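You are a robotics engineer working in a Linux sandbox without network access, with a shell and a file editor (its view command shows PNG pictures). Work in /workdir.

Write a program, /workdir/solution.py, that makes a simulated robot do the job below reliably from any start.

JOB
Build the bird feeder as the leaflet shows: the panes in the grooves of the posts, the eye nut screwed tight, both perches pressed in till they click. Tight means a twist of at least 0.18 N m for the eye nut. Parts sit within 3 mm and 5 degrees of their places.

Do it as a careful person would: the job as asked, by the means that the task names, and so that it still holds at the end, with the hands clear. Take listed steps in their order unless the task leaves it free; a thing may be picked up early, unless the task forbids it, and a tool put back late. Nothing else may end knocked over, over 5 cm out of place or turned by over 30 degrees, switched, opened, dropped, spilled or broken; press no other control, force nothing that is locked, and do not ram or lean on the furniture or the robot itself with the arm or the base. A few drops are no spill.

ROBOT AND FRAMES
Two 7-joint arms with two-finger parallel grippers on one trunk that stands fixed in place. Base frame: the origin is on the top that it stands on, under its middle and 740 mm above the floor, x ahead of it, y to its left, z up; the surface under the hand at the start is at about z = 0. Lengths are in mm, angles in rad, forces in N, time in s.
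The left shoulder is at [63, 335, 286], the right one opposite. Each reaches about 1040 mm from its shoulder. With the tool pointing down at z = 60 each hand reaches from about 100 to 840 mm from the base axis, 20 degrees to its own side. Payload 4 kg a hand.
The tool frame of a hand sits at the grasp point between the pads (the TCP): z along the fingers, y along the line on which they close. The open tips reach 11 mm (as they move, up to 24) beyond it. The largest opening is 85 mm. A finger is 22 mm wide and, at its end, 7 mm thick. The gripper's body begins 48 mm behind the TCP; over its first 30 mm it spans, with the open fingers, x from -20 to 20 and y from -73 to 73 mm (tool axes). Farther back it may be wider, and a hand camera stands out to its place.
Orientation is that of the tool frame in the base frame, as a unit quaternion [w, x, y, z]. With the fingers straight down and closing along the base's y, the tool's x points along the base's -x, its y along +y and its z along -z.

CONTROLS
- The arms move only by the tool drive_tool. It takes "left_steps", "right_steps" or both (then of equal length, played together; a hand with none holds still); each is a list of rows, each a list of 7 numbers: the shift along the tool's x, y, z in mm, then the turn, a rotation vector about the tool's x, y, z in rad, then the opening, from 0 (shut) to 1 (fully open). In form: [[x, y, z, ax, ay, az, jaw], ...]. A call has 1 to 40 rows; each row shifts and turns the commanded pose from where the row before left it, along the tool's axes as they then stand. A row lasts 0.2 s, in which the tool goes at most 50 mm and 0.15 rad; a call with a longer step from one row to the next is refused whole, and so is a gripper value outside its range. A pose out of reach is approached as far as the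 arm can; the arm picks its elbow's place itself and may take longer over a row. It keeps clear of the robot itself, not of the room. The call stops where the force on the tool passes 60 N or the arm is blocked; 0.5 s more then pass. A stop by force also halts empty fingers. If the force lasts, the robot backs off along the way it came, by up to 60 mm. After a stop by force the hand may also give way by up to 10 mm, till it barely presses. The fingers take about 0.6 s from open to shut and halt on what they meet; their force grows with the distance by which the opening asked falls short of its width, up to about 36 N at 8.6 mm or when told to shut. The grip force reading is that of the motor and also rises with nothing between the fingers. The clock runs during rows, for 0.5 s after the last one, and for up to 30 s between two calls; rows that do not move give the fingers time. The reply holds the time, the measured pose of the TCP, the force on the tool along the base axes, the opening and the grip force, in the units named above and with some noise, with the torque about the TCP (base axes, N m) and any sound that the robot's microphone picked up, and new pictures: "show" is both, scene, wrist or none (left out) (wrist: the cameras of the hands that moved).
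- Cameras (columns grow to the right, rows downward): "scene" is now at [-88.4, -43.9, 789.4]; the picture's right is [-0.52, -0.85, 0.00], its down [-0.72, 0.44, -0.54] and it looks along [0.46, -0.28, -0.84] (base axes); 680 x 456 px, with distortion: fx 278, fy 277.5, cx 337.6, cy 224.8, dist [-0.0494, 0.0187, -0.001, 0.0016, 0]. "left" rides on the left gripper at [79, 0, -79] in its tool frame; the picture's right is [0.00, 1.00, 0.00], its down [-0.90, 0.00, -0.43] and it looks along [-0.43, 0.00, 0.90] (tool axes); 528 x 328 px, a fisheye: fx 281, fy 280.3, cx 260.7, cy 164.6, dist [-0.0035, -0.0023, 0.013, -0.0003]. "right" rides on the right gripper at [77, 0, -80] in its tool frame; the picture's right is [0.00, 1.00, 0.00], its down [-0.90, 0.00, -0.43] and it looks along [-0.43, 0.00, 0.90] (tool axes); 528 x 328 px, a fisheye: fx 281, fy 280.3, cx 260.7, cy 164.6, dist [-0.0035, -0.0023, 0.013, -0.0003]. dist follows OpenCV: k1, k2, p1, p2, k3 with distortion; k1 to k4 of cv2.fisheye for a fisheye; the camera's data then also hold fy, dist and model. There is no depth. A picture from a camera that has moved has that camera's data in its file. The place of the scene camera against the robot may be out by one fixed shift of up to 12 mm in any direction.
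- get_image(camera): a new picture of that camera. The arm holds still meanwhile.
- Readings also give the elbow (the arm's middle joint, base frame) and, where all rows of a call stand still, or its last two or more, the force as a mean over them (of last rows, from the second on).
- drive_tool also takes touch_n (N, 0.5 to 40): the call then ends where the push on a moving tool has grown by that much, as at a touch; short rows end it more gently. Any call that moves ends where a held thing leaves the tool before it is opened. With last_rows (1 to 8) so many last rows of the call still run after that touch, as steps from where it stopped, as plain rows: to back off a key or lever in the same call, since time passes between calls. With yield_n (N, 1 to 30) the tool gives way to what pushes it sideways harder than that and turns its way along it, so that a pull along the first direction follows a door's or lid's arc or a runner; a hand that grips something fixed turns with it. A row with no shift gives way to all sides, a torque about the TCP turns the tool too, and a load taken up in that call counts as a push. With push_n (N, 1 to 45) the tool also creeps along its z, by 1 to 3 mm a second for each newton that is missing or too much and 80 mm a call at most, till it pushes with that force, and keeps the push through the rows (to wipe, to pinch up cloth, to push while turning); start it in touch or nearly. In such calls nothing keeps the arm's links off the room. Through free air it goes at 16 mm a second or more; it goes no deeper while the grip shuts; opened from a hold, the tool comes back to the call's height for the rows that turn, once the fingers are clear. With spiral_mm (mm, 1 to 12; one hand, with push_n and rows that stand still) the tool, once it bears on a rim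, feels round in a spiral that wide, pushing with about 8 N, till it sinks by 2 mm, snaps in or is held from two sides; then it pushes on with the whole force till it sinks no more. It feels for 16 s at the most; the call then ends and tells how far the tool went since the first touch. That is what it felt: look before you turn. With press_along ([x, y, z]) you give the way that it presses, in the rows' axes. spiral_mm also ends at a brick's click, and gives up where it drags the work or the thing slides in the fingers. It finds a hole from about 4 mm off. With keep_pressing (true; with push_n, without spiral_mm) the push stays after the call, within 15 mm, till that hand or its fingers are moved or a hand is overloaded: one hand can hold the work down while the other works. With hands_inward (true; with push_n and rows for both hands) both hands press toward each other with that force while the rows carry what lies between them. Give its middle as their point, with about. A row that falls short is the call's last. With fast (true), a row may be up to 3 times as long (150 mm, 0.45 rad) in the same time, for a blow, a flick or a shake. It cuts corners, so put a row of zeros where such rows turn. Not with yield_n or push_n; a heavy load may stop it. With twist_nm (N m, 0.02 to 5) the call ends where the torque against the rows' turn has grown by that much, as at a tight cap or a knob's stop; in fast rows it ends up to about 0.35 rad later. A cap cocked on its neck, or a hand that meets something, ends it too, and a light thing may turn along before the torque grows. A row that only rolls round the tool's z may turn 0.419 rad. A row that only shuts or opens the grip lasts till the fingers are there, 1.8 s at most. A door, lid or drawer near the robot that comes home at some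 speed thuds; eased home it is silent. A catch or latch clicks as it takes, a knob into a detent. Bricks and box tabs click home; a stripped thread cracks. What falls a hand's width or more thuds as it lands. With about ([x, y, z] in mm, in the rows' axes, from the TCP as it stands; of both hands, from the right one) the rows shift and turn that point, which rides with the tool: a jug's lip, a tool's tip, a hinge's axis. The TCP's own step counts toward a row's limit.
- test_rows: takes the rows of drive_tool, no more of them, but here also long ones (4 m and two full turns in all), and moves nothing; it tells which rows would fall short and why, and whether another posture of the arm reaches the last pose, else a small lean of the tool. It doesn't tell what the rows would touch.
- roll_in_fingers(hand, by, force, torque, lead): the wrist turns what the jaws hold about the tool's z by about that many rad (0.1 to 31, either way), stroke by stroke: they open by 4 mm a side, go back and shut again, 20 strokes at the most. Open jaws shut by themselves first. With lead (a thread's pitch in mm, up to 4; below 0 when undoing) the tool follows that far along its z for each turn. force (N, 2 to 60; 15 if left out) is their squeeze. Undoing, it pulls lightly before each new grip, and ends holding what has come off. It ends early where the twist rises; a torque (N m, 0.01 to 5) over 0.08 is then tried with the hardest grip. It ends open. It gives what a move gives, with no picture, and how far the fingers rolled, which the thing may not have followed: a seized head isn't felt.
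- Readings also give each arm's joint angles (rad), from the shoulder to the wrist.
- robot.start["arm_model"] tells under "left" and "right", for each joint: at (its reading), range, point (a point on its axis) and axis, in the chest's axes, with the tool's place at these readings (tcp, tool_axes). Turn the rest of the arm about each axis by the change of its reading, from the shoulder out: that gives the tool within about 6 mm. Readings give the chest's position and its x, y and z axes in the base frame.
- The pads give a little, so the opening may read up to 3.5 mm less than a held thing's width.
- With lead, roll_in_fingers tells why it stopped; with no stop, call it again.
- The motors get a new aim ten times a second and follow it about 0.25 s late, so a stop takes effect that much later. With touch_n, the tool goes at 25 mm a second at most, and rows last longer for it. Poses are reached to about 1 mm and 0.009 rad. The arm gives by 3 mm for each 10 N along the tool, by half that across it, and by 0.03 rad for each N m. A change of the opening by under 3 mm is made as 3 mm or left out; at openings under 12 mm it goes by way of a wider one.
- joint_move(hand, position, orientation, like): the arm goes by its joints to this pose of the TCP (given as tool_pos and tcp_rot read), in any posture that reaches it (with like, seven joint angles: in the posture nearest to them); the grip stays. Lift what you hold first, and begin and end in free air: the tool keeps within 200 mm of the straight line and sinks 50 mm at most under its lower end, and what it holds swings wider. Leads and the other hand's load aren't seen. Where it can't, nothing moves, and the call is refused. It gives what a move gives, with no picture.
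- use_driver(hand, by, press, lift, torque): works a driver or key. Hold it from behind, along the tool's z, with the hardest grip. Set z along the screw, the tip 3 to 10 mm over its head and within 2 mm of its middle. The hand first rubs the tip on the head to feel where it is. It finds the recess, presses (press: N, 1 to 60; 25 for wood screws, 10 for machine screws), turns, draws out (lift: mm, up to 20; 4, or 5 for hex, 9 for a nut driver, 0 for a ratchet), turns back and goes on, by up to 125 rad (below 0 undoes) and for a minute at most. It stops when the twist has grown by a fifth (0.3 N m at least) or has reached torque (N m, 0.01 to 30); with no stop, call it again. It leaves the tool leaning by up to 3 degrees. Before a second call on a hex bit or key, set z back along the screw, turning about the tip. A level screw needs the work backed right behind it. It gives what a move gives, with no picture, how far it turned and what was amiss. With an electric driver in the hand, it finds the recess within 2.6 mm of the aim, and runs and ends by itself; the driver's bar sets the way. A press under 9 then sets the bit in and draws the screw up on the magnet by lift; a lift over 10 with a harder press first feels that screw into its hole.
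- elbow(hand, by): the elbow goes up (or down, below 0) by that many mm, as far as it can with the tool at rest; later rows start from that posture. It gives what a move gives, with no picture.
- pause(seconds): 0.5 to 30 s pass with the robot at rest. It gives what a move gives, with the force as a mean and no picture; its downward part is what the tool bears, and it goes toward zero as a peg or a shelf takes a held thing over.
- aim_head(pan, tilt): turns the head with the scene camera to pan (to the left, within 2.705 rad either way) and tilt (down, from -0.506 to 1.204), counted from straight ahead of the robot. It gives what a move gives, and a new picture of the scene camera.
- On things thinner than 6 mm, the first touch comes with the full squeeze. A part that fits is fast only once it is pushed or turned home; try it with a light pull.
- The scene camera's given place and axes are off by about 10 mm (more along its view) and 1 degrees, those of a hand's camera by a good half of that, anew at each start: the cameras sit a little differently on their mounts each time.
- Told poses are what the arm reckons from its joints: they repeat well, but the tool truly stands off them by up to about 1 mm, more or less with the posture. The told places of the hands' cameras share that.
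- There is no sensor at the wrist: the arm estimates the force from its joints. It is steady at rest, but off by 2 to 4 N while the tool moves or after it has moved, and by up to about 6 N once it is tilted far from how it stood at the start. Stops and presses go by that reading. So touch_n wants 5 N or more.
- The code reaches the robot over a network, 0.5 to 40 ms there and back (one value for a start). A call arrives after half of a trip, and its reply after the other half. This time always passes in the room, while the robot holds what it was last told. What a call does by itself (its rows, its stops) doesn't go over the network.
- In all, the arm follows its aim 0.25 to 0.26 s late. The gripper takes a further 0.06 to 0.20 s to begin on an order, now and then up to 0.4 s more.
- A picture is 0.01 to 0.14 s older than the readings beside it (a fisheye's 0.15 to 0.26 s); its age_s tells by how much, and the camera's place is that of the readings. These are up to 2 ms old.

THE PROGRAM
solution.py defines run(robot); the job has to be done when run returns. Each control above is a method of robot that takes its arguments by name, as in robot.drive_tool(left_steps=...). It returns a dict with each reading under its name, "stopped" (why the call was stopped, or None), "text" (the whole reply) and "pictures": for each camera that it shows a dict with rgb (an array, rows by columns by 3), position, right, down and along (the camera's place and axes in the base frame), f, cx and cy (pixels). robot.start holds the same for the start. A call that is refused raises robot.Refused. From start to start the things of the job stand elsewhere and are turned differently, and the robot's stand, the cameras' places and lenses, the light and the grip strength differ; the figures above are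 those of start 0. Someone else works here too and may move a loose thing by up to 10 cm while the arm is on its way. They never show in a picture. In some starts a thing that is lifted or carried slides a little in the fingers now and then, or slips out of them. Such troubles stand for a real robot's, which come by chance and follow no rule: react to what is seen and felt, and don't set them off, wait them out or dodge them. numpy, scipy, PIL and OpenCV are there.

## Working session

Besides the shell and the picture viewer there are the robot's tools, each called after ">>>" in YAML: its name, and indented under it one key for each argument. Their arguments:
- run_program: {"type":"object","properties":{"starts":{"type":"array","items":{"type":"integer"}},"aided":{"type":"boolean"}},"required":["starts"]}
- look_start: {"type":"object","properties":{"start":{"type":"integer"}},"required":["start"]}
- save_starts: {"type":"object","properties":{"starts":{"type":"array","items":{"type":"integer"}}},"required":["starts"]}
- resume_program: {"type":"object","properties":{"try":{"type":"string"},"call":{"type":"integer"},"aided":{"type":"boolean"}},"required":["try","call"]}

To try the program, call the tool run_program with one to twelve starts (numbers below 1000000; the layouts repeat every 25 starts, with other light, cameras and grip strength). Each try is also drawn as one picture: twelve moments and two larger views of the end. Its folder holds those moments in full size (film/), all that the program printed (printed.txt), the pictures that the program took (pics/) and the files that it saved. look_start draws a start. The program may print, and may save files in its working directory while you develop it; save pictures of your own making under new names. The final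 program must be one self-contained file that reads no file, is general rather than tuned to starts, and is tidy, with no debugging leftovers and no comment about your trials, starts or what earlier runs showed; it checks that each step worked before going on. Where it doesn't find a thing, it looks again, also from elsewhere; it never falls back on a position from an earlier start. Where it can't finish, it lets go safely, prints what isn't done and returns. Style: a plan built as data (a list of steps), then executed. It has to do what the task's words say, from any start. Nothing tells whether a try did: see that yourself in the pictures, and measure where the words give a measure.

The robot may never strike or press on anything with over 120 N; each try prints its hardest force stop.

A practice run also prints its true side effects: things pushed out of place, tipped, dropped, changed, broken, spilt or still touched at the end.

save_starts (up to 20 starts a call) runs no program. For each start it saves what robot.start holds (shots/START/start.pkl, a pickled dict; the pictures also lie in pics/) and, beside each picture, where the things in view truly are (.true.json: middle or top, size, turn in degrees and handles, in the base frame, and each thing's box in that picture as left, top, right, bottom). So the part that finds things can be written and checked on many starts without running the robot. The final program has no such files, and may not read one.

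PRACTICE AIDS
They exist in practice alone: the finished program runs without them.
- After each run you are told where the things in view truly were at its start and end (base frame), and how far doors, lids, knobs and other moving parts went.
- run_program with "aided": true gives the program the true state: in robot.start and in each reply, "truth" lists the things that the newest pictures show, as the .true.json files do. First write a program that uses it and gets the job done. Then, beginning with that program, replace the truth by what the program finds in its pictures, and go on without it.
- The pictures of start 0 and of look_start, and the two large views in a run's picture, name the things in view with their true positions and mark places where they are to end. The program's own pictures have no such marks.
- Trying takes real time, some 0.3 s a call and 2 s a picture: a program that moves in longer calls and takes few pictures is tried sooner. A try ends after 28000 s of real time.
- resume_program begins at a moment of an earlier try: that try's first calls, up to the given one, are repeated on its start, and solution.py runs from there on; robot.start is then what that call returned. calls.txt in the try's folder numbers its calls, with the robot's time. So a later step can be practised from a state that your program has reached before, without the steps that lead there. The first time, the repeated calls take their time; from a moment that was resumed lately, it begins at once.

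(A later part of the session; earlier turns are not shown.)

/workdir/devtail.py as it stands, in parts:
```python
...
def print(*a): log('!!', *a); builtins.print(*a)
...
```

```bash
cd /workdir; grep -n "STEP" runs/015_start8/log.txt; sed -n '/STEP 13/,$p' runs/015_start8/log.txt | cut -c1-330; sed -n 285,300p runs/015_start8/calls.txt | cut -c1-200
```

```text
1:STEP 0 move the left hand aside after call 0 t 0 cpu 0
2:STEP 1 find the floor after call 1 t 5.7 cpu 0
4:STEP 2 find the other parts after call 17 t 36.0 cpu 3
20:STEP 3 set the seed cone over the rod after call 31 t 68.6 cpu 15
31:STEP 4 set post 1 in its socket after call 47 t 114.6 cpu 16
45:STEP 5 set post 2 in its socket after call 65 t 152.9 cpu 17
59:STEP 6 set post 3 in its socket after call 82 t 178.8 cpu 19
73:STEP 7 set post 4 in its socket after call 99 t 209.3 cpu 20
87:STEP 8 slide pane 1 into its grooves after call 116 t 236.6 cpu 21
102:STEP 9 slide pane 2 into its grooves after call 135 t 272.5 cpu 23
117:STEP 10 slide pane 3 into its grooves after call 154 t 305.1 cpu 25
132:STEP 11 slide pane 4 into its grooves after call 174 t 342.9 cpu 26
157:STEP 12 set the roof on after call 205 t 398.1 cpu 29
168:STEP 13 screw the eye nut tight after call 222 t 435.4 cpu 29
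204:STEP 14 lay perch 1 in its notches after call 296 t 623.9 cpu 34
STEP 13 screw the eye nut tight after call 222 t 435.4 cpu 29
   grip 6.0 [497.03 -38.56  48.18] [-179.9    0.1   85.4] [ 510.35 -252.71  235.1 ] [180.    0.   -4.4] 0.0
   seen eye nut v[64] 0.83 moved [ 0.07 -0.22  0.1 ] [-0.  -0.3 -1.3] -> [496.76 -38.66   8.29] [ -0.1  -0.3 -95.9]
   gripped 5.4 [ 0.55  0.09 -0.32]
      [228 t446] stopped in row 5 (right hand): the held thing left the tool; the commanded pose is now the measured one
!! screw the eye nut tight: the part slipped out of the fingers
   seen plain board v[65, 66, 67] 1.00 moved [ 0.09 -0.32 -0.13] [-0. -0.  0.] -> [537.39  57.63  -0.07] [-0.  -0.1 -6. ]
   seen eye nut v[65, 66, 67] 0.89 moved [ -0.37  -0.39 -29.76] [-0.1  0.6 -0.7] -> [496.63 -38.17   8.54] [ -0.4   0.2 -96.5]
   grip 5.99 [496.86 -38.33  48.54] [-179.6   -0.2   83.5] [ 510.35 -252.71  235.1 ] [180.    0.   -4.4] 0.0
   seen eye nut v[68] 0.84 moved [0.03 0.01 0.09] [-0.2 -0.2 -0.4] -> [496.63 -38.2    8.63] [ -0.6   0.  -97. ]
   gripped 5.4 [-0.34  0.13  0.33]
   seen floor v[69] 0.79 moved [-0.49 -0.05  0.16] [ 0.   0.1 -0.1] -> [ 509.82 -252.82    0.26] [ 0.   0.1 -4.5]
   held eye nut v[69] 1.00 moved [-0.3  -0.09 -0.37] [-0.  -0.2 -0. ] -> [ 510.45 -253.01  216.33] [ -0.1  -0.4 -34.9] 4.2 4.5
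   sight True
   touch stopped in row 10 (right hand): the force on the tool changed by as much as was asked; the commanded pose now lies on the row's line, as far along as the tool got [-0.23  0.25  4.89] [ 0.1 -2.5  2.1]
   pressed [-0.23  0.25  4.89] [-1.1 -3.1  7.4]
   truth [{'name': 'eye nut', 'centre': [510.0, -252.0, 220.0], 'size': [28.0, 20.0, 39.0], 'yaw': 145.0, 'tilt': 0, 'foot_top_z': [200.0, 239.0]}]
   stroke 0 None [-0.83  0.55  4.19] 90.16 [-3.3 -0.3  9.4] [0.21 0.18 0.05] [0.05 0.09 0.05] 5.4
   truth [{'name': 'bird feeder floor', 'centre': [510.0, -252.0, 101.0], 'size': [150.0, 244.0, 201.0], 'yaw': 86.0, 'tilt': 0, 'foot_top_z': [0.0, 201.0]}, {'name': 'eye nut', 'centre': [510.0, -252.0, 219.0], 'size': [28.0, 20.0, 39.0], 'yaw': -90.0, 'tilt': 0, 'foot_top_z': [200.0, 239.0]}]
   stroke 1 None [0.37 0.95 2.19] 90.0 [-5.3 -0.7  9.4] [ 0.08 -0.1   0.01] [ 0.16 -0.13  0.  ] 5.4
   stroke 2 None [0.97 1.65 1.79] 90.49 [-1.9  3.7  8.2] [ 0.04 -0.14  0.04] [ 0.   -0.34  0.06] 5.4
   stroke 3 None [ 0.67 -0.05  1.59] 90.16 [1.4 3.8 7.3] [ 0.18 -0.09 -0.07] [ 0.15 -0.26  0.04] 5.4
   truth [{'name': 'bird feeder floor', 'centre': [511.0, -254.0, 101.0], 'size': [150.0, 244.0, 201.0], 'yaw': 85.0, 'tilt': 0, 'foot_top_z': [0.0, 201.0]}, {'name': 'eye nut', 'centre': [511.0, -254.0, 218.0], 'size': [28.0, 20.0, 39.0], 'yaw': 90.0, 'tilt': 0, 'foot_top_z': [198.0, 237.0]}]
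   stroke 4 None [-0.93  0.15  0.59] 89.92 [-0.3  1.8  6.9] [ 0.13 -0.1  -0.07] [ 0.19 -0.22  0.01] 5.4
   stroke 5 None [-0.43 -0.65  0.19] 90.16 [-2.6  3.3  9.5] [ 0.21 -0.09 -0.11] [ 0.21 -0.14 -0.02] 5.4
   stroke 6 None [-0.13 -0.65 -0.21] 90.16 [-3.1  0.8  7.8] [-0.17 -0.12 -0.04] [ 0.3  -0.19  0.05] 5.4
   truth [{'name': 'bird feeder floor', 'centre': [510.0, -254.0, 101.0], 'size': [150.0, 244.0, 201.0], 'yaw': 86.0, 'tilt': 0, 'foot_top_z': [0.0, 201.0]}, {'name': 'eye nut', 'centre': [510.0, -254.0, 216.0], 'size': [28.0, 20.0, 39.0], 'yaw': -90.0, 'tilt': 0, 'foot_top_z': [197.0, 236.0]}]
   stroke 7 None [-0.03 -0.55 -0.81] 90.16 [-1.  -0.9  7.1] [ 0.22 -0.03 -0.05] [0.2  0.01 0.08] 5.4
   stroke 8 None [ 0.17 -0.85 -1.51] 90.16 [-2.9 -1.1  9.3] [ 0.21 -0.08  0.04] [ 0.36 -0.08 -0.02] 5.4
   stroke 9 None [-0.03 -1.65 -1.81] 89.84 [-2.2 -3.   7.7] [ 0.11 -0.04 -0.05] [0.17 0.03 0.14] 5.4
   truth [{'name': 'bird feeder floor', 'centre': [511.0, -254.0, 101.0], 'size': [150.0, 244.0, 201.0], 'yaw': 86.0, 'tilt': 0, 'foot_top_z': [0.0, 201.0]}, {'name': 'eye nut', 'centre': [511.0, -254.0, 215.0], 'size': [28.0, 20.0, 39.0], 'yaw': 90.0, 'tilt': 0, 'foot_top_z': [195.0, 234.0]}]
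      [292 t620] stopped in row 4 (right hand): the torque grew by the amount asked; the commanded pose is now the measured one
   stroke 10 stopped in row 4 (right hand): the torque grew by the amount asked; the commanded pose is now the measured one [ 1.77  1.35 -1.91] 235.28 [-0.7 -1.3  0.9] [-0.05 -0.4  -0.16] [-0.17 -0.14  0.03] 5.4
   rest [-0.8 -1.2  0.8] [-0.15 -0.13  0.03] t: 620.7 | left_tool_pos: [331.1, 419.8, 330.1] | left_tcp_rot: [-0.001, 1.0, -0.001, 0.001] | left_wrist_force: [-0.4, 0.1, -1.5] | left_mean force: [-0.49, 0.14, -1.54] | left_moment: [0.04, -0.03, 0.11] | left_finger_gap: 85.3 | left_grip_force: 0.1 | left_joint angles: [-0.604, -0
   open [ 0.25 -0.05 -0.05]
   truth [{'name': 'bird feeder floor', 'centre': [511.0, -254.0, 101.0], 'size': [150.0, 244.0, 201.0], 'yaw': 86.0, 'tilt': 0, 'foot_top_z': [0.0, 201.0]}, {'name': 'eye nut', 'centre': [511.0, -254.0, 215.0], 'size': [28.0, 20.0, 39.0], 'yaw': 55.0, 'tilt': 0, 'foot_top_z': [195.0, 234.0]}]
STEP 14 lay perch 1 in its notches after call 296 t 623.9 cpu 34
   grip 3.22 [608.37  51.86  39.76] [180.   54.8 -96. ] [ 405.61 -200.67   47.62] [-179.9   55.    85.6] 6.0
   seen perch v[76] 0.89 moved [3.01 0.43 0.92] [ 0.  -0.1 -0. ] -> [612.82  98.51  20.33] [-0.   0.1 84. ]
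   gripped 9.9 [-1.04 -1.29 -2.13]
   seen floor v[77] 0.81 moved [ 1.03 -0.05  0.  ] [-0.  -0.   0.1] -> [ 510.85 -252.95    0.26] [-0.   0.  -4.3]
   held perch v[77] 0.78 moved [-0.25 -0.15 -0.71] [-0.  -0.3  0.1] -> [ 401.59 -243.37   51.86] [ -0.1  -0.1 -94.2] 1.2 1.3
   entered False 5.53 [-2.2 -0.9  2. ]
   lowered 5.53 [-2.2 -0.9  2. ]
   seen floor v[78] 0.83 moved [ 0.13 -1.02  0.51] [-0.1  0.  -0.1] -> [ 510.91 -253.98    0.77] [-0.1  0.1 -4.4]
   seen perch v[78] 0.99 moved [-2.54 -0.2  -1.56] [-0.   0.5  0.3] -> [ 403.25 -243.01   26.36] [ -0.1   0.3 -94.2]
   inspected True [-2.55 -0.22 -1.57 -0.    0.46  0.28]
!! lay perch 1 in its notches: the perch does not seem to sit as it should
   seen floor v[79, 80, 81] 0.94 moved [-0.01 -0.16 -1.05] [-0.  -0.   0.2] -> [ 510.88 -254.13   -0.28] [-0.1  0.1 -4.3]
   seen perch v[79, 80, 81] 0.96 moved [-0.2  -0.11  0.48] [ 0.   0.1 -0.2] -> [ 403.14 -242.8    26.84] [ -0.1   0.4 -94.3]
   grip 0.68 [ 406.04 -204.84   43.35] [-179.9   54.6   85.8] [ 406.06 -207.91   42.98] [-179.9   55.1   85.8] 6.0
   seen perch v[82] 0.10 moved [ 2.17 -0.    0.55] [-0.  -0.6  0.1] -> [ 402.97 -244.96   27.38] [ -0.1  -0.2 -94.3]
!! lay perch 1 in its notches: the perch is not where it was seen
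   seen floor v[83, 84, 85] 0.95 moved [ 0.2  -0.16 -0.07] [-0. -0.  0.] -> [ 511.07 -254.31   -0.35] [-0.2  0.  -4.2]
   seen perch v[83, 84, 85] 0.98 moved [0.48 0.07 0.07] [ 0.  -0.2  0.1] -> [ 403.17 -243.28   26.9 ] [ -0.    0.3 -94.3]
   grip 0.83 [ 406.02 -205.28   43.32] [-179.9   54.7   85.8] [ 406.2  -208.12   42.85] [-179.9   55.2   85.8] 6.0
   seen perch v[86] 0.12 moved [ 0.53 -0.08  0.48] [-0.  -0.4 -0. ] -> [ 403.05 -243.8    27.38] [ -0.   -0.1 -94.3]
!! lay perch 1 in its notches: the perch is not where it was seen
   seen floor v[87, 88, 89] 0.91 moved [-0.02 -0.01  0.14] [0. 0. 0.] -> [ 511.05 -254.32   -0.21] [-0.1  0.1 -4.2]
   seen perch v[87, 88, 89] 0.97 moved [-0.44 -0.12  0.86] [ 0.   0.2 -0.2] -> [ 403.08 -242.84   27.76] [ -0.    0.4 -94.4]
   grip 0.87 [ 406.03 -204.89   44.3 ] [-179.9   54.6   85.6] [ 406.2  -208.15   43.06] [-179.9   55.1   85.9] 6.0
   seen perch v[90] 0.12 moved [1.21 0.17 0.12] [ 0.  -1.   0.2] -> [ 403.15 -244.06   27.87] [ -0.   -0.6 -94.2]
!! lay perch 1 in its notches: the perch is not where it was seen
   seen floor v[91, 92, 93] 0.96 moved [-0.13 -0.04  0.12] [ 0. -0. -0.] -> [ 510.92 -254.35   -0.09] [-0.1  0.1 -4.3]
   seen perch v[91, 92, 93] 0.98 moved [ 0.18  0.12 -0.5 ] [-0.  -0.1  0.2] -> [ 403.18 -243.03   27.26] [ -0.    0.4 -94.3]
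   grip 0.71 [ 406.02 -205.06   43.76] [-179.9   54.6   85.8] [ 406.08 -208.13   43.14] [-179.9   55.1   85.8] 6.0
   seen perch v[94] 0.08 moved [ 1.54 -0.04  0.3 ] [-0.  -0.6  0.1] -> [ 403.03 -244.56   27.55] [ -0.   -0.2 -94.1]
!! lay perch 1 in its notches: the perch is not where it was seen
   seen floor v[95, 96, 97] 0.97 moved [-0.02  0.23 -0.1 ] [-0. -0.  0.] -> [ 510.92 -254.12   -0.19] [-0.1  0.  -4.2]
   seen perch v[95, 96, 97] 0.97 moved [ 0.06  0.02 -0.68] [0. 0. 0.] -> [ 403.2  -243.08   26.58] [ -0.    0.4 -94.2]
   grip 0.68 [ 406.01 -205.11   43.09] [-179.9   54.6   85.8] [ 406.05 -207.94   43.01] [-179.9   55.1   85.8] 6.0
   seen perch v[98] 0.13 moved [ 2.42 -0.05  0.87] [ 0.  -0.7 -0. ] -> [ 402.97 -245.49   27.43] [ -0.   -0.3 -94.2]
!! lay perch 1 in its notches: the perch is not where it was seen
!! GAVE UP at 14 lay perch 1 in its notches
285 603.6 s drive_tool
286 604.8 s drive_tool
287 610.5 s drive_tool
288 612.0 s drive_tool
289 612.8 s drive_tool
290 616.2 s drive_tool
291 617.3 s drive_tool
292 619.6 s drive_tool
293 620.7 s drive_tool
294 621.9 s drive_tool
295 623.2 s drive_tool
296 623.9 s drive_tool
297 636.7 s drive_tool
298 637.8 s drive_tool
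299 639.4 s drive_tool
300 640.9 s drive_tool
```

```bash
cd /workdir; cp solution.py old/solution_dev015.py; cat > solution.py <<'E'
import numpy as np
from scipy.spatial.transform import Rotation
def run(robot):
    log=open('log.txt','w')
    def rep(tag,r):
        w,x,y,z=r['right_tcp_rot']; R=Rotation.from_quat([x,y,z,w]).as_matrix()
        yaw=np.degrees(np.arctan2(-R[1,0],-R[0,0]))%360
        h=[l for l in r['text'].split('\n') if l.startswith('heard') or l.startswith('stopped')]
        t=[(q['name'][:5],q['centre'],q['yaw']) for q in r.get('truth') or [] if 'nut' in q['name'] or 'floor' in q['name']]
        print(tag,'yaw %.1f'%yaw,r['right_tool_pos'],r['right_wrist_force'],r['right_moment'],r['right_finger_gap'],r['right_joint angles'][6],h,t,file=log,flush=True)
    rep('start',robot.start)
    Z=[0,0,0,0,0,0,0]
    for k in range(36):
        r=robot.drive_tool(right_steps=[[0,0,0,0,0,0.052,0],Z,Z],push_n=10,**({'show':'wrist'} if k%4==3 else {})); rep(k,r)
        if 'heard' in r['text'] or abs(r['right_moment'][2])>1.5: break
    r=robot.pause(seconds=2); rep('pause',r)
    r=robot.drive_tool(right_steps=[[0,0,0,0,0,0,0.45]],show='wrist'); rep('open',r)
E
```

```text
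(no output)
```

>>> resume_program:
  try: "015_start8"
  call: 291
  aided: true

```text
start 8: the program ran to its end; ended at 662 s after 38 calls; force stops 0; side effects: none; picture: runs/016_start8/film.png
truly, at the start (base frame, mm): bird feeder floor middle [511.0, -252.0, 101.0], turned 86.0 degrees; seed cone middle [632.0, -42.0, 28.0], turned 84.0 degrees; grooved post middle [618.0, -589.0, 76.0], turned 90.0 degrees; feeder pane middle [416.0, -429.0, 58.0], turned 90.0 degrees; grooved post middle [618.0, -524.0, 76.0], turned 90.0 degrees; feeder pane middle [416.0, -553.0, 58.0], turned 90.0 degrees; grooved post middle [618.0, -459.0, 76.0], turned 180.0 degrees; feeder pane middle [516.0, -429.0, 58.0], turned 90.0 degrees; grooved post middle [618.0, -394.0, 76.0], turned 0.0 degrees; feeder pane middle [516.0, -553.0, 58.0], turned 90.0 degrees; feeder roof middle [482.0, 104.0, 42.0], turned 84.0 degrees; eye nut middle [497.0, -38.0, 27.0], turned 84.0 degrees; round perch middle [612.0, 96.0, 21.0], turned 84.0 degrees; round perch middle [662.0, 90.0, 21.0], turned 84.0 degrees; cream parts board middle [537.0, 58.0, 11.0], turned 84.0 degrees; teal t-shirt middle [264.0, -746.0, 44.0], its own corners (two of the hem, then the upper outer ends) [[257.0, -748.0, 33.0], [251.0, -743.0, 7.0], [325.0, -756.0, 6.0], [181.0, -777.0, 6.0]], the middle of its top edge [262.0, -804.0, 7.0], 15% lying open
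truly, at the end (base frame, mm): bird feeder floor middle [510.0, -253.0, 101.0], turned 86.0 degrees; seed cone middle [510.0, -253.0, 38.0], turned 37.0 degrees; grooved post middle [553.0, -303.0, 68.0], turned 86.0 degrees; feeder pane middle [465.0, -250.0, 80.0], turned 86.0 degrees; grooved post middle [461.0, -296.0, 68.0], turned -4.0 degrees; feeder pane middle [507.0, -300.0, 80.0], turned 176.0 degrees; grooved post middle [560.0, -211.0, 68.0], turned 176.0 degrees; feeder pane middle [513.0, -208.0, 80.0], turned 176.0 degrees; grooved post middle [468.0, -204.0, 68.0], turned -94.0 degrees; feeder pane middle [556.0, -257.0, 80.0], turned -94.0 degrees; feeder roof middle [511.0, -254.0, 161.0], turned 85.0 degrees; eye nut middle [510.0, -253.0, 214.0], turned -17.0 degrees; round perch middle [612.0, 96.0, 21.0], turned 84.0 degrees; round perch middle [662.0, 90.0, 21.0], turned 84.0 degrees; leaflet middle [245.0, -221.0, 133.0], turned 89.0 degrees; cream parts board middle [514.0, -491.0, 13.0], turned 90.0 degrees
```

```bash
cd /workdir; cut -c1-260 runs/016_start8/log.txt
```

```text
start yaw 269.8 [510.8, -251.4, 233.8] [-2.3, -1.0, 7.7] [-0.05, -0.4, -0.16] 5.4 0.518 [] [('bird ', [511.0, -254.0, 101.0], 86.0), ('eye n', [511.0, -254.0, 215.0], 90.0)]
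0 yaw 267.2 [511.0, -251.4, 233.8] [0.3, -4.8, 10.2] [0.3, -0.22, -0.06] 5.4 0.48 [] [('bird ', [511.0, -254.0, 101.0], 86.0), ('eye n', [511.0, -254.0, 215.0], 87.0)]
1 yaw 263.8 [511.1, -251.4, 233.7] [-0.1, -4.8, 10.6] [0.23, -0.28, -0.03] 5.4 0.431 [] [('bird ', [511.0, -254.0, 101.0], 86.0), ('eye n', [511.0, -254.0, 215.0], 84.0)]
2 yaw 261.0 [511.2, -251.4, 233.7] [0.3, -3.7, 9.4] [0.15, -0.04, 0.01] 5.4 0.386 [] [('bird ', [511.0, -254.0, 101.0], 86.0), ('eye n', [511.0, -254.0, 215.0], 81.0)]
3 yaw 258.2 [511.2, -251.5, 233.7] [0.6, -2.1, 10.4] [-0.17, 0.0, 0.03] 5.4 0.342 [] [('bird ', [511.0, -254.0, 101.0], 86.0), ('eye n', [511.0, -254.0, 215.0], 78.0)]
4 yaw 255.1 [511.3, -251.6, 233.7] [0.5, -3.2, 9.4] [0.05, -0.07, 0.09] 5.4 0.297 [] [('bird ', [511.0, -254.0, 101.0], 86.0), ('eye n', [511.0, -254.0, 215.0], 75.0)]
5 yaw 252.4 [511.4, -251.7, 233.7] [0.1, -3.8, 11.4] [0.16, -0.08, 0.09] 5.4 0.257 [] [('bird ', [511.0, -254.0, 101.0], 86.0), ('eye n', [511.0, -254.0, 215.0], 72.0)]
6 yaw 249.1 [511.5, -251.7, 233.6] [-1.0, -2.2, 10.4] [-0.01, -0.21, 0.06] 5.4 0.208 [] [('bird ', [511.0, -254.0, 101.0], 86.0), ('eye n', [511.0, -254.0, 215.0], 69.0)]
7 yaw 246.2 [511.6, -251.8, 233.6] [-1.0, -3.0, 9.7] [0.14, -0.32, 0.02] 5.4 0.164 [] [('bird ', [511.0, -254.0, 101.0], 86.0), ('eye n', [511.0, -254.0, 215.0], 66.0)]
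8 yaw 243.1 [511.7, -251.8, 233.6] [-1.5, -2.6, 11.8] [-0.07, -0.35, 0.03] 5.4 0.12 [] [('bird ', [511.0, -254.0, 101.0], 86.0), ('eye n', [511.0, -254.0, 215.0], 63.0)]
9 yaw 240.4 [511.8, -251.9, 233.6] [0.3, -3.5, 9.7] [0.18, -0.09, 0.06] 5.4 0.079 [] [('bird ', [511.0, -254.0, 101.0], 86.0), ('eye n', [511.0, -254.0, 215.0], 60.0)]
10 yaw 237.0 [512.1, -252.0, 233.4] [1.9, -3.4, 11.1] [0.05, -0.25, 0.04] 5.4 0.031 [] [('bird ', [511.0, -254.0, 101.0], 86.0), ('eye n', [511.0, -254.0, 215.0], 57.0)]
11 yaw 234.0 [512.1, -252.0, 233.4] [3.0, -1.9, 10.8] [-0.26, 0.01, 0.0] 5.4 -0.016 [] [('bird ', [511.0, -254.0, 101.0], 86.0), ('eye n', [511.0, -254.0, 215.0], 54.0)]
12 yaw 231.2 [512.2, -252.1, 233.3] [2.8, -3.0, 9.8] [0.05, 0.02, 0.02] 5.4 -0.058 [] [('bird ', [511.0, -254.0, 101.0], 86.0), ('eye n', [511.0, -254.0, 215.0], 51.0)]
13 yaw 228.3 [512.3, -252.2, 233.3] [2.5, -3.4, 10.3] [0.0, -0.06, 0.06] 5.4 -0.101 [] [('bird ', [511.0, -254.0, 101.0], 86.0), ('eye n', [511.0, -254.0, 215.0], 48.0)]
14 yaw 225.0 [512.3, -252.2, 233.3] [1.9, -2.6, 11.0] [-0.22, -0.1, 0.0] 5.4 -0.147 [] [('bird ', [511.0, -254.0, 101.0], 86.0), ('eye n', [511.0, -254.0, 215.0], 45.0)]
15 yaw 222.5 [512.4, -252.3, 233.3] [2.7, -2.7, 10.7] [-0.11, 0.08, -0.02] 5.4 -0.185 [] [('bird ', [511.0, -254.0, 101.0], 86.0), ('eye n', [511.0, -254.0, 215.0], 42.0)]
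16 yaw 219.3 [512.5, -252.4, 233.3] [2.9, -1.9, 8.9] [-0.18, 0.1, -0.04] 5.4 -0.23 [] [('bird ', [511.0, -254.0, 101.0], 86.0), ('eye n', [511.0, -254.0, 215.0], 39.0)]
17 yaw 216.3 [512.6, -252.5, 233.3] [1.9, -3.6, 9.6] [0.01, -0.1, 0.02] 5.4 -0.272 [] [('bird ', [511.0, -254.0, 101.0], 86.0), ('eye n', [511.0, -254.0, 215.0], 36.0)]
18 yaw 213.4 [512.5, -252.7, 233.5] [1.1, -4.0, 10.9] [-0.04, -0.04, -0.01] 5.4 -0.316 [] [('bird ', [511.0, -254.0, 101.0], 86.0), ('eye n', [511.0, -254.0, 215.0], 33.0)]
19 yaw 210.5 [512.5, -252.8, 233.4] [2.5, -2.3, 11.2] [-0.11, 0.15, 0.0] 5.4 -0.358 [] [('bird ', [511.0, -254.0, 101.0], 86.0), ('eye n', [511.0, -254.0, 215.0], 31.0)]
20 yaw 207.3 [512.6, -252.9, 233.4] [3.3, -4.0, 8.2] [0.04, 0.14, 0.03] 5.4 -0.405 [] [('bird ', [511.0, -254.0, 101.0], 86.0), ('eye n', [511.0, -254.0, 215.0], 27.0)]
21 yaw 204.3 [512.7, -253.0, 233.4] [1.0, -3.9, 11.1] [0.03, -0.09, 0.09] 5.4 -0.445 [] [('bird ', [511.0, -254.0, 101.0], 86.0), ('eye n', [511.0, -254.0, 215.0], 24.0)]
22 yaw 201.6 [512.6, -253.1, 233.4] [1.3, -3.9, 10.5] [-0.01, 0.0, 0.08] 5.4 -0.487 [] [('bird ', [511.0, -254.0, 101.0], 86.0), ('eye n', [511.0, -254.0, 215.0], 22.0)]
23 yaw 198.3 [512.5, -253.1, 233.4] [3.5, -5.8, 10.5] [0.01, -0.1, 0.06] 5.4 -0.534 [] [('bird ', [511.0, -254.0, 101.0], 86.0), ('eye n', [511.0, -254.0, 215.0], 18.0)]
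24 yaw 195.6 [512.5, -253.2, 233.4] [2.5, -4.8, 8.1] [-0.04, 0.2, 0.07] 5.4 -0.572 [] [('bird ', [511.0, -254.0, 101.0], 86.0), ('eye n', [511.0, -254.0, 215.0], 16.0)]
25 yaw 192.3 [512.5, -253.2, 233.4] [0.4, -5.1, 10.4] [-0.07, -0.1, 0.04] 5.4 -0.62 [] [('bird ', [511.0, -254.0, 101.0], 86.0), ('eye n', [511.0, -254.0, 215.0], 12.0)]
26 yaw 189.4 [512.4, -253.2, 233.4] [3.9, -4.6, 9.0] [-0.02, 0.08, 0.03] 5.4 -0.661 [] [('bird ', [511.0, -254.0, 101.0], 86.0), ('eye n', [511.0, -254.0, 215.0], 10.0)]
27 yaw 186.5 [512.4, -253.3, 233.3] [2.8, -5.1, 8.9] [0.08, 0.28, 0.03] 5.4 -0.703 [] [('bird ', [511.0, -254.0, 101.0], 86.0), ('eye n', [511.0, -254.0, 215.0], 7.0)]
28 yaw 183.4 [512.4, -253.4, 233.3] [3.8, -5.7, 8.0] [0.1, 0.06, -0.03] 5.4 -0.745 [] [('bird ', [511.0, -254.0, 101.0], 86.0), ('eye n', [511.0, -254.0, 215.0], 4.0)]
29 yaw 180.6 [512.4, -253.5, 233.3] [2.8, -5.3, 10.7] [0.0, -0.01, 0.01] 5.4 -0.787 [] [('bird ', [511.0, -254.0, 101.0], 86.0), ('eye n', [511.0, -254.0, 215.0], 1.0)]
30 yaw 177.6 [512.4, -253.6, 233.3] [3.1, -3.7, 8.6] [-0.13, -0.14, 0.07] 5.4 -0.829 [] [('bird ', [511.0, -254.0, 101.0], 86.0), ('eye n', [511.0, -254.0, 215.0], -2.0)]
31 yaw 174.5 [512.4, -253.7, 233.3] [1.8, -4.4, 9.8] [-0.17, -0.34, -0.03] 5.4 -0.873 [] [('bird ', [511.0, -254.0, 101.0], 86.0), ('eye n', [511.0, -254.0, 215.0], -5.0)]
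32 yaw 171.5 [512.4, -253.6, 233.3] [1.9, -4.8, 10.7] [-0.12, -0.24, -0.06] 5.4 -0.915 [] [('bird ', [511.0, -254.0, 101.0], 86.0), ('eye n', [511.0, -254.0, 215.0], -8.0)]
33 yaw 168.6 [512.3, -253.7, 233.3] [2.0, -5.8, 10.9] [0.02, -0.16, -0.06] 5.4 -0.956 [] [('bird ', [511.0, -254.0, 101.0], 86.0), ('eye n', [511.0, -254.0, 214.0], -11.0)]
34 yaw 165.6 [512.3, -253.8, 233.3] [2.6, -4.9, 10.8] [-0.06, 0.01, -0.01] 5.4 -0.997 [] [('bird ', [510.0, -254.0, 101.0], 86.0), ('eye n', [510.0, -254.0, 214.0], -14.0)]
35 yaw 162.8 [512.3, -253.7, 233.3] [1.3, -7.0, 10.6] [0.03, -0.18, 0.01] 5.4 -1.042 [] [('bird ', [510.0, -253.0, 101.0], 86.0), ('eye n', [510.0, -253.0, 215.0], -17.0)]
pause yaw 162.8 [512.2, -253.7, 233.3] [1.2, -6.8, 10.7] [0.02, -0.16, 0.0] 5.4 -1.042 [] [('bird ', [510.0, -253.0, 101.0], 86.0), ('eye n', [510.0, -253.0, 214.0], -17.0)]
open yaw 162.8 [512.1, -253.8, 233.2] [-0.9, -1.1, 1.0] [-0.02, -0.09, -0.05] 38.1 -1.038 [] [('bird ', [510.0, -253.0, 101.0], 86.0), ('eye n', [510.0, -253.0, 214.0], -17.0)]
```

```bash
cd /workdir; cat > solution.py <<'E'
import numpy as np
from scipy.spatial.transform import Rotation
def run(robot):
    log=open('log.txt','w')
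    def rep(tag,r):
        w,x,y,z=r['right_tcp_rot']; R=Rotation.from_quat([x,y,z,w]).as_matrix()
        yaw=np.degrees(np.arctan2(-R[1,0],-R[0,0]))%360
        h=[l[:70] for l in r['text'].split('\n') if l.startswith('heard') or l.startswith('stopped')]
        t=[(q['centre'],q['yaw']) for q in r.get('truth') or [] if 'nut' in q['name'] or 'floor' in q['name']]
        print(tag,'yaw %.1f'%yaw,r['right_tool_pos'],r['right_wrist_force'],r['right_moment'][2],r['right_finger_gap'],h,t,file=log,flush=True)
        return yaw
    rep('start',robot.start)
    Z=[0,0,0,0,0,0,0]
    r=robot.drive_tool(right_steps=[[0,0,0,0,0,0.2,0]]*9,push_n=10); yaw=rep('fast',r)
    big=0
    for k in range(150):
        r=robot.drive_tool(right_steps=[[0,0,0,0,0,0.087 if not big else 0.05,0],Z],push_n=10); yaw=rep(k,r)
        big+=abs(r['right_moment'][2])>0.2
        if 'heard' in r['text'] or abs(r['right_moment'][2])>1.8 or big>30: break
        if yaw<92:
            r=robot.drive_tool(right_steps=[[0,0,0,0,0,0,0.45]]); 
            r=robot.drive_tool(right_steps=[[0,0,0,0,0,-np.pi/10,0.45]]*10); 
            r=robot.drive_tool(right_steps=[Z]); rep('regrip',r)
    r=robot.pause(seconds=2); rep('pause',r)
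    r=robot.drive_tool(right_steps=[[0,0,0,0,0,0,0.45]],show='wrist'); rep('open',r)
E
```

```text
(no output)
```

>>> resume_program:
  try: "015_start8"
  call: 291
  aided: true

```text
start 8: the program ran to its end; ended at 674 s after 53 calls; force stops 0; side effects: none; picture: runs/017_start8/film.png
truly, at the start (base frame, mm): bird feeder floor middle [511.0, -252.0, 101.0], turned 86.0 degrees; seed cone middle [632.0, -42.0, 28.0], turned 84.0 degrees; grooved post middle [618.0, -589.0, 76.0], turned 90.0 degrees; feeder pane middle [416.0, -429.0, 58.0], turned 90.0 degrees; grooved post middle [618.0, -524.0, 76.0], turned 90.0 degrees; feeder pane middle [416.0, -553.0, 58.0], turned 90.0 degrees; grooved post middle [618.0, -459.0, 76.0], turned 180.0 degrees; feeder pane middle [516.0, -429.0, 58.0], turned 90.0 degrees; grooved post middle [618.0, -394.0, 76.0], turned 0.0 degrees; feeder pane middle [516.0, -553.0, 58.0], turned 90.0 degrees; feeder roof middle [482.0, 104.0, 42.0], turned 84.0 degrees; eye nut middle [497.0, -38.0, 27.0], turned 84.0 degrees; round perch middle [612.0, 96.0, 21.0], turned 84.0 degrees; round perch middle [662.0, 90.0, 21.0], turned 84.0 degrees; cream parts board middle [537.0, 58.0, 11.0], turned 84.0 degrees; teal t-shirt middle [264.0, -746.0, 44.0], its own corners (two of the hem, then the upper outer ends) [[257.0, -748.0, 33.0], [251.0, -743.0, 7.0], [325.0, -756.0, 6.0], [181.0, -777.0, 6.0]], the middle of its top edge [262.0, -804.0, 7.0], 15% lying open
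truly, at the end (base frame, mm): bird feeder floor middle [511.0, -250.0, 101.0], turned 73.0 degrees; seed cone middle [511.0, -249.0, 38.0], turned 25.0 degrees; feeder pane middle [467.0, -238.0, 80.0], turned 74.0 degrees; grooved post middle [454.0, -281.0, 67.0], turned -17.0 degrees; feeder pane middle [524.0, -206.0, 80.0], turned 164.0 degrees; grooved post middle [480.0, -193.0, 67.0], turned -106.0 degrees; feeder roof middle [512.0, -250.0, 161.0], turned 73.0 degrees; eye nut middle [511.0, -250.0, 214.0], turned -173.0 degrees; round perch middle [612.0, 96.0, 21.0], turned 84.0 degrees; round perch middle [662.0, 90.0, 21.0], turned 84.0 degrees; leaflet middle [245.0, -221.0, 133.0], turned 89.0 degrees; cream parts board middle [513.0, -491.0, 13.0], turned 90.0 degrees; scrap tray middle [280.0, 315.0, 23.0], turned 90.0 degrees; cream parts board middle [537.0, 58.0, 11.0], turned 84.0 degrees
```

```bash
cd /workdir; cut -c1-200 runs/017_start8/log.txt
```

```text
start yaw 269.8 [510.8, -251.4, 233.8] [-2.3, -1.0, 7.7] -0.16 5.4 [] [([511.0, -254.0, 101.0], 86.0), ([511.0, -254.0, 215.0], 90.0)]
fast yaw 166.8 [513.0, -254.2, 233.5] [2.4, -5.4, 11.4] 0.01 5.4 [] [([511.0, -254.0, 101.0], 86.0), ([511.0, -254.0, 215.0], -13.0)]
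0 yaw 161.6 [512.9, -254.3, 233.5] [3.3, -5.2, 8.3] 0.03 5.4 [] [([511.0, -254.0, 101.0], 86.0), ([511.0, -253.0, 215.0], -18.0)]
1 yaw 156.9 [512.8, -254.6, 233.5] [1.5, -6.0, 10.7] 0.03 5.4 [] [([511.0, -254.0, 101.0], 86.0), ([511.0, -254.0, 215.0], -23.0)]
2 yaw 151.8 [512.7, -254.4, 233.5] [1.8, -6.8, 9.0] 0.02 5.4 [] [([511.0, -253.0, 101.0], 86.0), ([511.0, -253.0, 215.0], -28.0)]
3 yaw 146.5 [512.6, -254.3, 233.6] [2.4, -6.3, 11.4] -0.05 5.4 [] [([511.0, -253.0, 101.0], 86.0), ([511.0, -253.0, 215.0], -33.0)]
4 yaw 141.9 [512.3, -254.1, 233.3] [1.6, -5.6, 7.7] 0.03 5.4 [] [([511.0, -253.0, 101.0], 86.0), ([511.0, -253.0, 215.0], -38.0)]
5 yaw 137.1 [512.1, -254.1, 233.3] [0.2, -6.8, 12.1] 0.02 5.4 [] [([511.0, -253.0, 101.0], 86.0), ([511.0, -253.0, 215.0], -43.0)]
6 yaw 131.8 [511.9, -254.0, 233.3] [0.2, -5.1, 9.3] 0.04 5.4 [] [([511.0, -253.0, 101.0], 86.0), ([511.0, -252.0, 215.0], -48.0)]
7 yaw 127.1 [511.8, -254.3, 233.2] [-0.4, -5.9, 10.7] 0.04 5.4 [] [([511.0, -253.0, 101.0], 86.0), ([511.0, -253.0, 215.0], -53.0)]
8 yaw 122.1 [511.8, -254.2, 233.4] [0.2, -5.1, 8.0] 0.07 5.4 [] [([511.0, -253.0, 101.0], 86.0), ([511.0, -253.0, 215.0], -58.0)]
9 yaw 117.3 [511.6, -254.3, 233.4] [-0.9, -6.5, 10.8] 0.08 5.4 [] [([511.0, -253.0, 101.0], 86.0), ([511.0, -253.0, 215.0], -62.0)]
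10 yaw 112.2 [511.4, -254.5, 233.3] [0.8, -4.8, 7.7] 0.08 5.4 [] [([511.0, -253.0, 101.0], 86.0), ([511.0, -253.0, 214.0], -68.0)]
11 yaw 107.2 [511.1, -254.5, 233.4] [-0.7, -7.7, 11.5] 0.15 5.4 [] [([511.0, -253.0, 101.0], 86.0), ([511.0, -252.0, 215.0], -72.0)]
12 yaw 102.6 [511.0, -254.6, 233.4] [-2.4, -5.5, 9.4] 0.15 5.4 [] [([511.0, -253.0, 101.0], 86.0), ([511.0, -253.0, 214.0], -77.0)]
13 yaw 97.3 [510.6, -253.6, 233.5] [-2.7, -7.4, 10.3] 0.23 5.4 [] [([510.0, -252.0, 101.0], 85.0), ([510.0, -252.0, 215.0], -82.0)]
14 yaw 94.5 [510.4, -253.6, 233.4] [-2.1, -6.6, 9.2] 0.22 5.4 [] [([510.0, -252.0, 101.0], 85.0), ([510.0, -252.0, 214.0], -85.0)]
15 yaw 91.9 [510.3, -253.6, 233.4] [-0.5, -6.3, 9.2] 0.22 5.4 [] [([510.0, -252.0, 101.0], 85.0), ([510.0, -252.0, 214.0], -88.0)]
regrip yaw 271.6 [510.5, -251.3, 233.3] [-1.6, -2.0, 8.6] -0.03 5.4 [] [([510.0, -252.0, 101.0], 85.0), ([510.0, -252.0, 214.0], -88.0)]
16 yaw 269.0 [510.5, -251.3, 233.3] [-1.1, -1.0, 10.7] 0.11 5.4 [] [([510.0, -252.0, 101.0], 85.0), ([510.0, -252.0, 214.0], -91.0)]
17 yaw 266.0 [510.5, -251.3, 233.2] [-2.4, -2.8, 9.5] 0.12 5.4 [] [([510.0, -252.0, 101.0], 85.0), ([510.0, -252.0, 214.0], -94.0)]
18 yaw 263.4 [510.5, -251.3, 233.2] [-2.4, -2.1, 11.4] 0.13 5.4 [] [([510.0, -252.0, 101.0], 85.0), ([510.0, -252.0, 214.0], -96.0)]
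19 yaw 260.3 [510.6, -251.4, 233.2] [-2.1, -0.5, 7.1] 0.23 5.4 [] [([510.0, -252.0, 101.0], 85.0), ([510.0, -252.0, 214.0], -99.0)]
20 yaw 257.5 [510.7, -251.3, 233.2] [-3.2, -2.4, 11.3] 0.25 5.4 [] [([510.0, -252.0, 101.0], 85.0), ([510.0, -252.0, 214.0], -102.0)]
21 yaw 254.8 [510.6, -251.3, 233.2] [-3.0, -3.3, 9.7] 0.25 5.4 [] [([510.0, -252.0, 101.0], 85.0), ([510.0, -252.0, 214.0], -105.0)]
22 yaw 251.9 [510.6, -251.4, 233.1] [-2.0, -1.3, 10.2] 0.27 5.4 [] [([510.0, -252.0, 101.0], 85.0), ([510.0, -252.0, 214.0], -108.0)]
23 yaw 249.1 [510.7, -251.3, 233.1] [-1.3, -4.6, 11.2] 0.24 5.4 [] [([510.0, -252.0, 101.0], 85.0), ([510.0, -252.0, 214.0], -110.0)]
24 yaw 246.2 [510.8, -251.4, 233.0] [-1.5, -2.2, 10.8] 0.25 5.4 [] [([510.0, -252.0, 101.0], 85.0), ([510.0, -252.0, 214.0], -113.0)]
25 yaw 243.3 [510.8, -251.4, 233.0] [-1.5, -1.6, 8.6] 0.26 6.1 [] [([510.0, -252.0, 101.0], 85.0), ([510.0, -252.0, 214.0], -116.0)]
26 yaw 240.7 [510.8, -251.4, 233.0] [-4.0, -2.9, 9.8] 0.24 6.1 [] [([510.0, -252.0, 101.0], 85.0), ([510.0, -252.0, 214.0], -119.0)]
27 yaw 237.7 [510.8, -251.3, 233.0] [-2.8, -4.2, 12.5] 0.26 6.1 [] [([510.0, -252.0, 101.0], 85.0), ([510.0, -252.0, 214.0], -121.0)]
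28 yaw 235.0 [510.9, -251.4, 232.9] [-1.6, -3.8, 9.7] 0.26 6.1 [] [([510.0, -252.0, 101.0], 85.0), ([510.0, -252.0, 214.0], -124.0)]
29 yaw 232.0 [510.8, -251.4, 232.9] [-0.8, -0.3, 9.3] 0.3 6.1 [] [([510.0, -252.0, 101.0], 85.0), ([510.0, -252.0, 214.0], -127.0)]
30 yaw 229.5 [510.9, -251.4, 232.9] [-2.6, -2.4, 8.1] 0.38 6.1 [] [([510.0, -252.0, 101.0], 85.0), ([510.0, -252.0, 214.0], -129.0)]
31 yaw 226.5 [510.9, -251.2, 232.8] [-2.7, -3.7, 11.1] 0.38 6.1 [] [([510.0, -252.0, 101.0], 85.0), ([510.0, -252.0, 214.0], -132.0)]
32 yaw 224.0 [510.9, -251.2, 232.8] [-0.6, -1.5, 9.9] 0.48 6.1 [] [([510.0, -252.0, 101.0], 85.0), ([510.0, -252.0, 214.0], -135.0)]
33 yaw 220.9 [510.9, -251.3, 232.8] [-2.3, -1.8, 10.3] 0.42 6.1 [] [([510.0, -252.0, 101.0], 85.0), ([510.0, -252.0, 214.0], -138.0)]
34 yaw 218.3 [511.0, -251.3, 232.8] [-2.5, -2.1, 8.8] 0.51 6.1 [] [([510.0, -252.0, 101.0], 85.0), ([510.0, -252.0, 214.0], -140.0)]
35 yaw 215.3 [510.9, -251.6, 232.7] [-2.0, -1.8, 8.9] 0.55 6.1 [] [([510.0, -252.0, 101.0], 85.0), ([510.0, -252.0, 214.0], -143.0)]
36 yaw 212.6 [510.8, -251.5, 232.7] [-2.6, -2.9, 12.9] 0.6 6.1 [] [([510.0, -252.0, 101.0], 85.0), ([510.0, -252.0, 214.0], -146.0)]
37 yaw 209.4 [511.1, -251.0, 232.7] [0.5, -1.2, 8.6] 0.5 6.1 [] [([511.0, -251.0, 101.0], 83.0), ([511.0, -251.0, 214.0], -149.0)]
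38 yaw 206.9 [511.1, -251.0, 232.7] [-0.5, -1.0, 9.9] 0.62 6.1 [] [([511.0, -251.0, 101.0], 83.0), ([511.0, -251.0, 214.0], -151.0)]
39 yaw 204.1 [511.2, -250.7, 232.7] [-2.7, -2.2, 12.8] 0.7 6.1 [] [([511.0, -251.0, 101.0], 82.0), ([511.0, -251.0, 214.0], -154.0)]
40 yaw 200.7 [511.2, -250.7, 232.7] [-1.1, -3.5, 12.2] 0.59 6.1 [] [([511.0, -251.0, 101.0], 79.0), ([511.0, -251.0, 214.0], -158.0)]
41 yaw 198.1 [511.5, -250.6, 232.7] [0.0, 1.0, 7.9] 0.49 6.1 [] [([511.0, -251.0, 101.0], 77.0), ([511.0, -251.0, 214.0], -160.0)]
42 yaw 195.6 [511.2, -251.0, 232.7] [-1.8, -2.6, 11.8] 0.68 6.1 [] [([511.0, -251.0, 101.0], 76.0), ([511.0, -251.0, 214.0], -163.0)]
43 yaw 192.7 [511.3, -250.7, 232.7] [-2.5, -2.3, 8.7] 0.72 6.1 [] [([511.0, -251.0, 101.0], 75.0), ([511.0, -251.0, 214.0], -165.0)]
44 yaw 190.0 [511.3, -250.3, 232.9] [-2.0, -2.2, 7.7] 0.75 6.5 [] [([511.0, -250.0, 101.0], 74.0), ([511.0, -250.0, 214.0], -168.0)]
45 yaw 187.2 [511.3, -250.2, 232.9] [-1.1, -0.3, 8.1] 0.69 6.5 [] [([511.0, -250.0, 101.0], 74.0), ([511.0, -250.0, 214.0], -170.0)]
46 yaw 184.4 [511.4, -250.2, 232.9] [-2.5, -2.1, 11.8] 0.84 6.8 [] [([511.0, -250.0, 101.0], 74.0), ([511.0, -250.0, 214.0], -172.0)]
pause yaw 184.1 [511.3, -250.2, 232.9] [-1.9, -1.6, 12.3] 0.73 6.5 [] [([511.0, -250.0, 101.0], 74.0), ([511.0, -250.0, 214.0], -173.0)]
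open yaw 184.1 [511.5, -249.8, 232.8] [-0.3, -1.1, 0.7] 0.01 38.1 [] [([511.0, -250.0, 101.0], 73.0), ([511.0, -250.0, 214.0], -173.0)]
```

```bash
cd /workdir
cat dev.py | head -60; grep -h "seen post\|seen pane" runs/014_start4/log.txt | cut -c1-120 | head -40; grep -A12 "STEP 12" runs/015_start8/log.txt | cut -c1-170
```

```text
import glob,pickle,os,sys,time
_src=''.join(open(f).read() for f in sorted(glob.glob('/workdir/src/[1-8]*.py')))
exec(compile(_src,'SRC','exec'))
np.set_printoptions(precision=2,suppress=True,linewidth=170)
def ld(f): return pickle.load(open(f,'rb'))
def oldview(f,mount):
    d=ld(f); T=shift(*d['p']); T[:3,:3]=d['R']; return View(d['pic'],T,d['gap'],mount)
def show(view,items,sc=3,crop=True,reach=1.5,pad=12):
    im=cv2.resize(view.rgb[:,:,::-1].clip(0,255).astype(np.uint8),None,fx=sc,fy=sc,interpolation=cv2.INTER_CUBIC); al=[]
    for i,(sh,po) in enumerate(items):
        P,px,n,l=view.outline(sh,po,items[:i]+items[i+1:])
        if not len(px): continue
        off,cl=view.edges(px,n,reach); al.append(px)
        for p,o,c in zip(px,off,cl):
            cv2.circle(im,tuple(int(round(a*16)) for a in (p+.5)*sc-.5),20,(0,255,0) if abs(o)<.5 and c>.15 else (0,255,255) if abs(o)<1.2 and c>.15 else (255,0,255),-1,cv2.LINE_AA,4)
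    if crop and al:
        a=np.vstack(al); lo=((a.min(0)-pad).clip(0)*sc).astype(int); hi=((a.max(0)+pad)*sc).astype(int); im=im[lo[1]:hi[1],lo[0]:hi[0]]
    return im
def sheet(ims,out='/workdir/v/a.png',W=1600):
    rows=[];cur=[]
    for im in ims:
        if cur and sum(i.shape[1] for i in cur)+im.shape[1]>W: rows.append(cur);cur=[]
        cur.append(im[:,:W])
    rows.append(cur)
    R=[]
    for r in rows:
        h=max(i.shape[0] for i in r); x=np.hstack([np.pad(i,((0,h-i.shape[0]),(0,0),(0,0))) for i in r]); R.append(x)
    w=max(x.shape[1] for x in R)
    cv2.imwrite(out,np.vstack([np.pad(x,((0,0),(0,w-x.shape[1]),(0,0))) for x in R]))
def ps(T): return '%s rpy %s'%(T[:3,3].round(2),Rotation.from_matrix(T[:3,:3]).as_euler('xyz',degrees=True).round(2))
   seen post v[8, 9, 10] 0.94 moved [101.13 -97.89  11.  ] [-0.1  0.2 88.8] -> [ 626.13 -597.89   11.  ] [ 0.   0.2 88.8
   seen post v[8, 9, 10] 0.99 moved [102.57 -33.07  10.04] [-0.   0.3 88.7] -> [ 627.57 -533.07   10.04] [ 0.2  0.2 88.7
   seen post v[8, 9, 10] 0.94 moved [103.89  32.27  10.39] [ -0.   -0.  178.5] -> [ 628.89 -467.73   10.39] [ -0.    0. 
   seen post v[8, 9, 10] 0.90 moved [105.45  97.74  10.23] [ 0.2 -0.2 -1.3] -> [ 630.45 -402.26   10.23] [ 0.2 -0.2 -1.3
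   seen pane v[8, 9, 10] 0.91 moved [-103.25  -58.11    7.3 ] [ 2.   1.9 88.9] -> [ 421.75 -558.11    7.3 ] [ 2.5 -0.  8
   seen pane v[8, 9, 10] 0.82 moved [-101.27   65.36    5.76] [ 2.   2.4 88.9] -> [ 423.73 -434.64    5.76] [ 2.8  0.3 8
   seen pane v[8, 9, 10] 0.87 moved [ -2.3  -59.73   7.65] [ 1.6  0.9 88.8] -> [ 522.7  -559.73    7.65] [ 1.6 -0.4 88.8
   seen pane v[8, 9, 10] 0.87 moved [-0.65 64.56  6.62] [ 2.3  1.4 88.6] -> [ 524.35 -435.44    6.62] [ 2.4 -0.5 88.6]
   seen post v[17] 0.98 moved [-0.6  -0.08 -0.27] [-0.2  0.2 -0.2] -> [ 629.85 -402.33    9.96] [-0.1  0.1 -1.5]
   seen post v[20, 21] 0.91 moved [-0.23  0.24  0.11] [ 0.1  0.  -0.6] -> [ 449.45 -185.92    1.88] [  0.   -0.2 -75.4]
   seen post v[22] 0.96 moved [ 0.26 -0.41 -0.1 ] [ 0.  -0.   1.1] -> [ 628.64 -467.31   10.29] [  0.   -0.  179.6]
   seen post v[25, 26] 0.90 moved [-0.33 -0.05  0.27] [-0.1  0.1 -0.6] -> [ 538.56 -162.3     2.12] [  -0.     0.1 -165.
   seen post v[27] 0.99 moved [-0.1   0.3   0.09] [-0.1  0.   0.2] -> [ 627.27 -533.17   10.13] [ 0.1  0.3 88.9]
   seen post v[30, 31] 0.88 moved [ 0.69 -0.12  0.85] [-0.2 -0.1 -1. ] -> [ 562.24 -249.94    2.83] [ -0.1  -0.  104.3]
   seen post v[32] 0.98 moved [ 0.43 -0.06 -0.59] [ 0.  -0.1  0.5] -> [ 626.2  -597.45   10.41] [ 0.1  0.1 89.3]
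   seen post v[35, 36] 0.86 moved [ 0.28  0.06 -0.1 ] [ 0.  -0.2  0.3] -> [ 473.9  -274.97    2.  ] [-0.1 -0.1 15.5]
   seen pane v[37] 0.95 moved [-1.04  0.23 -0.06] [0.  0.7 0.4] -> [ 524.1  -436.48    6.56] [ 2.4  0.2 89. ]
   seen pane v[40, 41] 0.81 moved [ 0.03 -0.08 -0.15] [-0.5 -0.  -0.4] -> [ 494.15 -174.14   29.8 ] [  -0.4   -0.  -165.
   seen pane v[42] 0.96 moved [ 0.81 -1.08  0.25] [-0.5 -0.4 -0.2] -> [ 424.83 -433.85    5.95] [ 2.3 -0.1 88.7]
   seen pane v[43, 44, 45] 0.85 moved [-0.28 -0.7  -0.42] [-0.4  0.3 -0.1] -> [ 422.42 -558.4     6.84] [ 2.1  0.3 88.8]
   seen pane v[43, 44, 45] 0.88 moved [ -2.58   1.27 -29.04] [1.8 0.5 0.2] -> [ 423.72 -436.6     6.84] [ -3.9  -0.4 -91
   seen pane v[46] 0.93 moved [-0.2  -0.18  0.07] [-0.1 -0.2  0.2] -> [ 423.9 -436.8    6.9] [ 3.8  0.1 88.9]
   seen pane v[49, 50] 0.92 moved [-0.01  1.53  0.32] [-0.3  0.  -0. ] -> [ 551.73 -205.97   30.35] [ -0.4  -0.2 -74.7]
   seen pane v[51] 0.76 moved [-1.19 -1.91  0.03] [-1.8 -0.2 -2.4] -> [ 524.59 -560.97    7.62] [-0.2 -0.6 86.3]
   seen pane v[54, 55] 0.74 moved [-0.01  1.61  1.37] [-0.4  0.  -0. ] -> [ 460.11 -230.92   31.44] [ -0.4   0.2 105.2]
   seen pane v[56] 0.92 moved [-0.54  0.56 -0.04] [ 0.6  0.4 -0.2] -> [ 421.86 -558.93    6.82] [ 2.8  0.7 88.7]
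   seen pane v[59, 60] 0.44 moved [0.02 0.06 0.77] [-0.  -0.   0.2] -> [ 518.07 -263.07   31.03] [   0.    -0.1 -164.5]
   seen pane v[61, 62, 63] 0.77 moved [-9.56  1.34 -0.71] [ 0.7  8.  -0.7] -> [ 527.64 -261.77   29.54] [   0.8    7.9 -
STEP 12 set the roof on after call 205 t 398.1 cpu 29
   grip 5.58 [481.82 104.14  79.76] [179.9  -0.1  -6. ] [ 509.84 -252.5   198.98] [-180.     0.    -4.2] 0.0
   seen roof v[61] 0.95 moved [-0.21  0.15  0.72] [0.1 0.1 0. ] -> [482.09 103.9    8.48] [  0.1   0.1 174.1]
   gripped 34.0 [-0.    0.36 -0.12]
   seen floor v[62] 1.00 moved [ 0.12 -0.15  0.03] [-0.  0.  0.] -> [ 509.83 -252.53    0.01] [ 0.   0.  -4.2]
   held roof v[62] 0.97 moved [ 0.32  0.06 -0.01] [ 0.  -0.2  0.2] -> [ 509.6  -252.84  215.59] [ -0.2  -0.5 176.2] 30.6 30.6
   entered False 66.07 [ 1.3 -2.5 -0.5]
   lowered 0.27 [-0.2 -2.1  1.1]
   seen floor v[63] 0.88 moved [ 0.5  -0.24  0.09] [-0.1 -0.  -0.2] -> [ 510.31 -252.8     0.1 ] [-0.   0.  -4.4]
   seen roof v[63] 0.90 moved [-0.05  0.03  0.04] [0.  0.1 0. ] -> [ 510.38 -252.78  127.14] [  0.1   0.  175.6]
   inspected True [-0.05  0.03  0.04  0.04  0.05  0.01]
STEP 13 screw the eye nut tight after call 222 t 435.4 cpu 29
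   grip 6.0 [497.03 -38.56  48.18] [-179.9    0.1   85.4] [ 510.35 -252.71  235.1 ] [180.    0.   -4.4] 0.0
```

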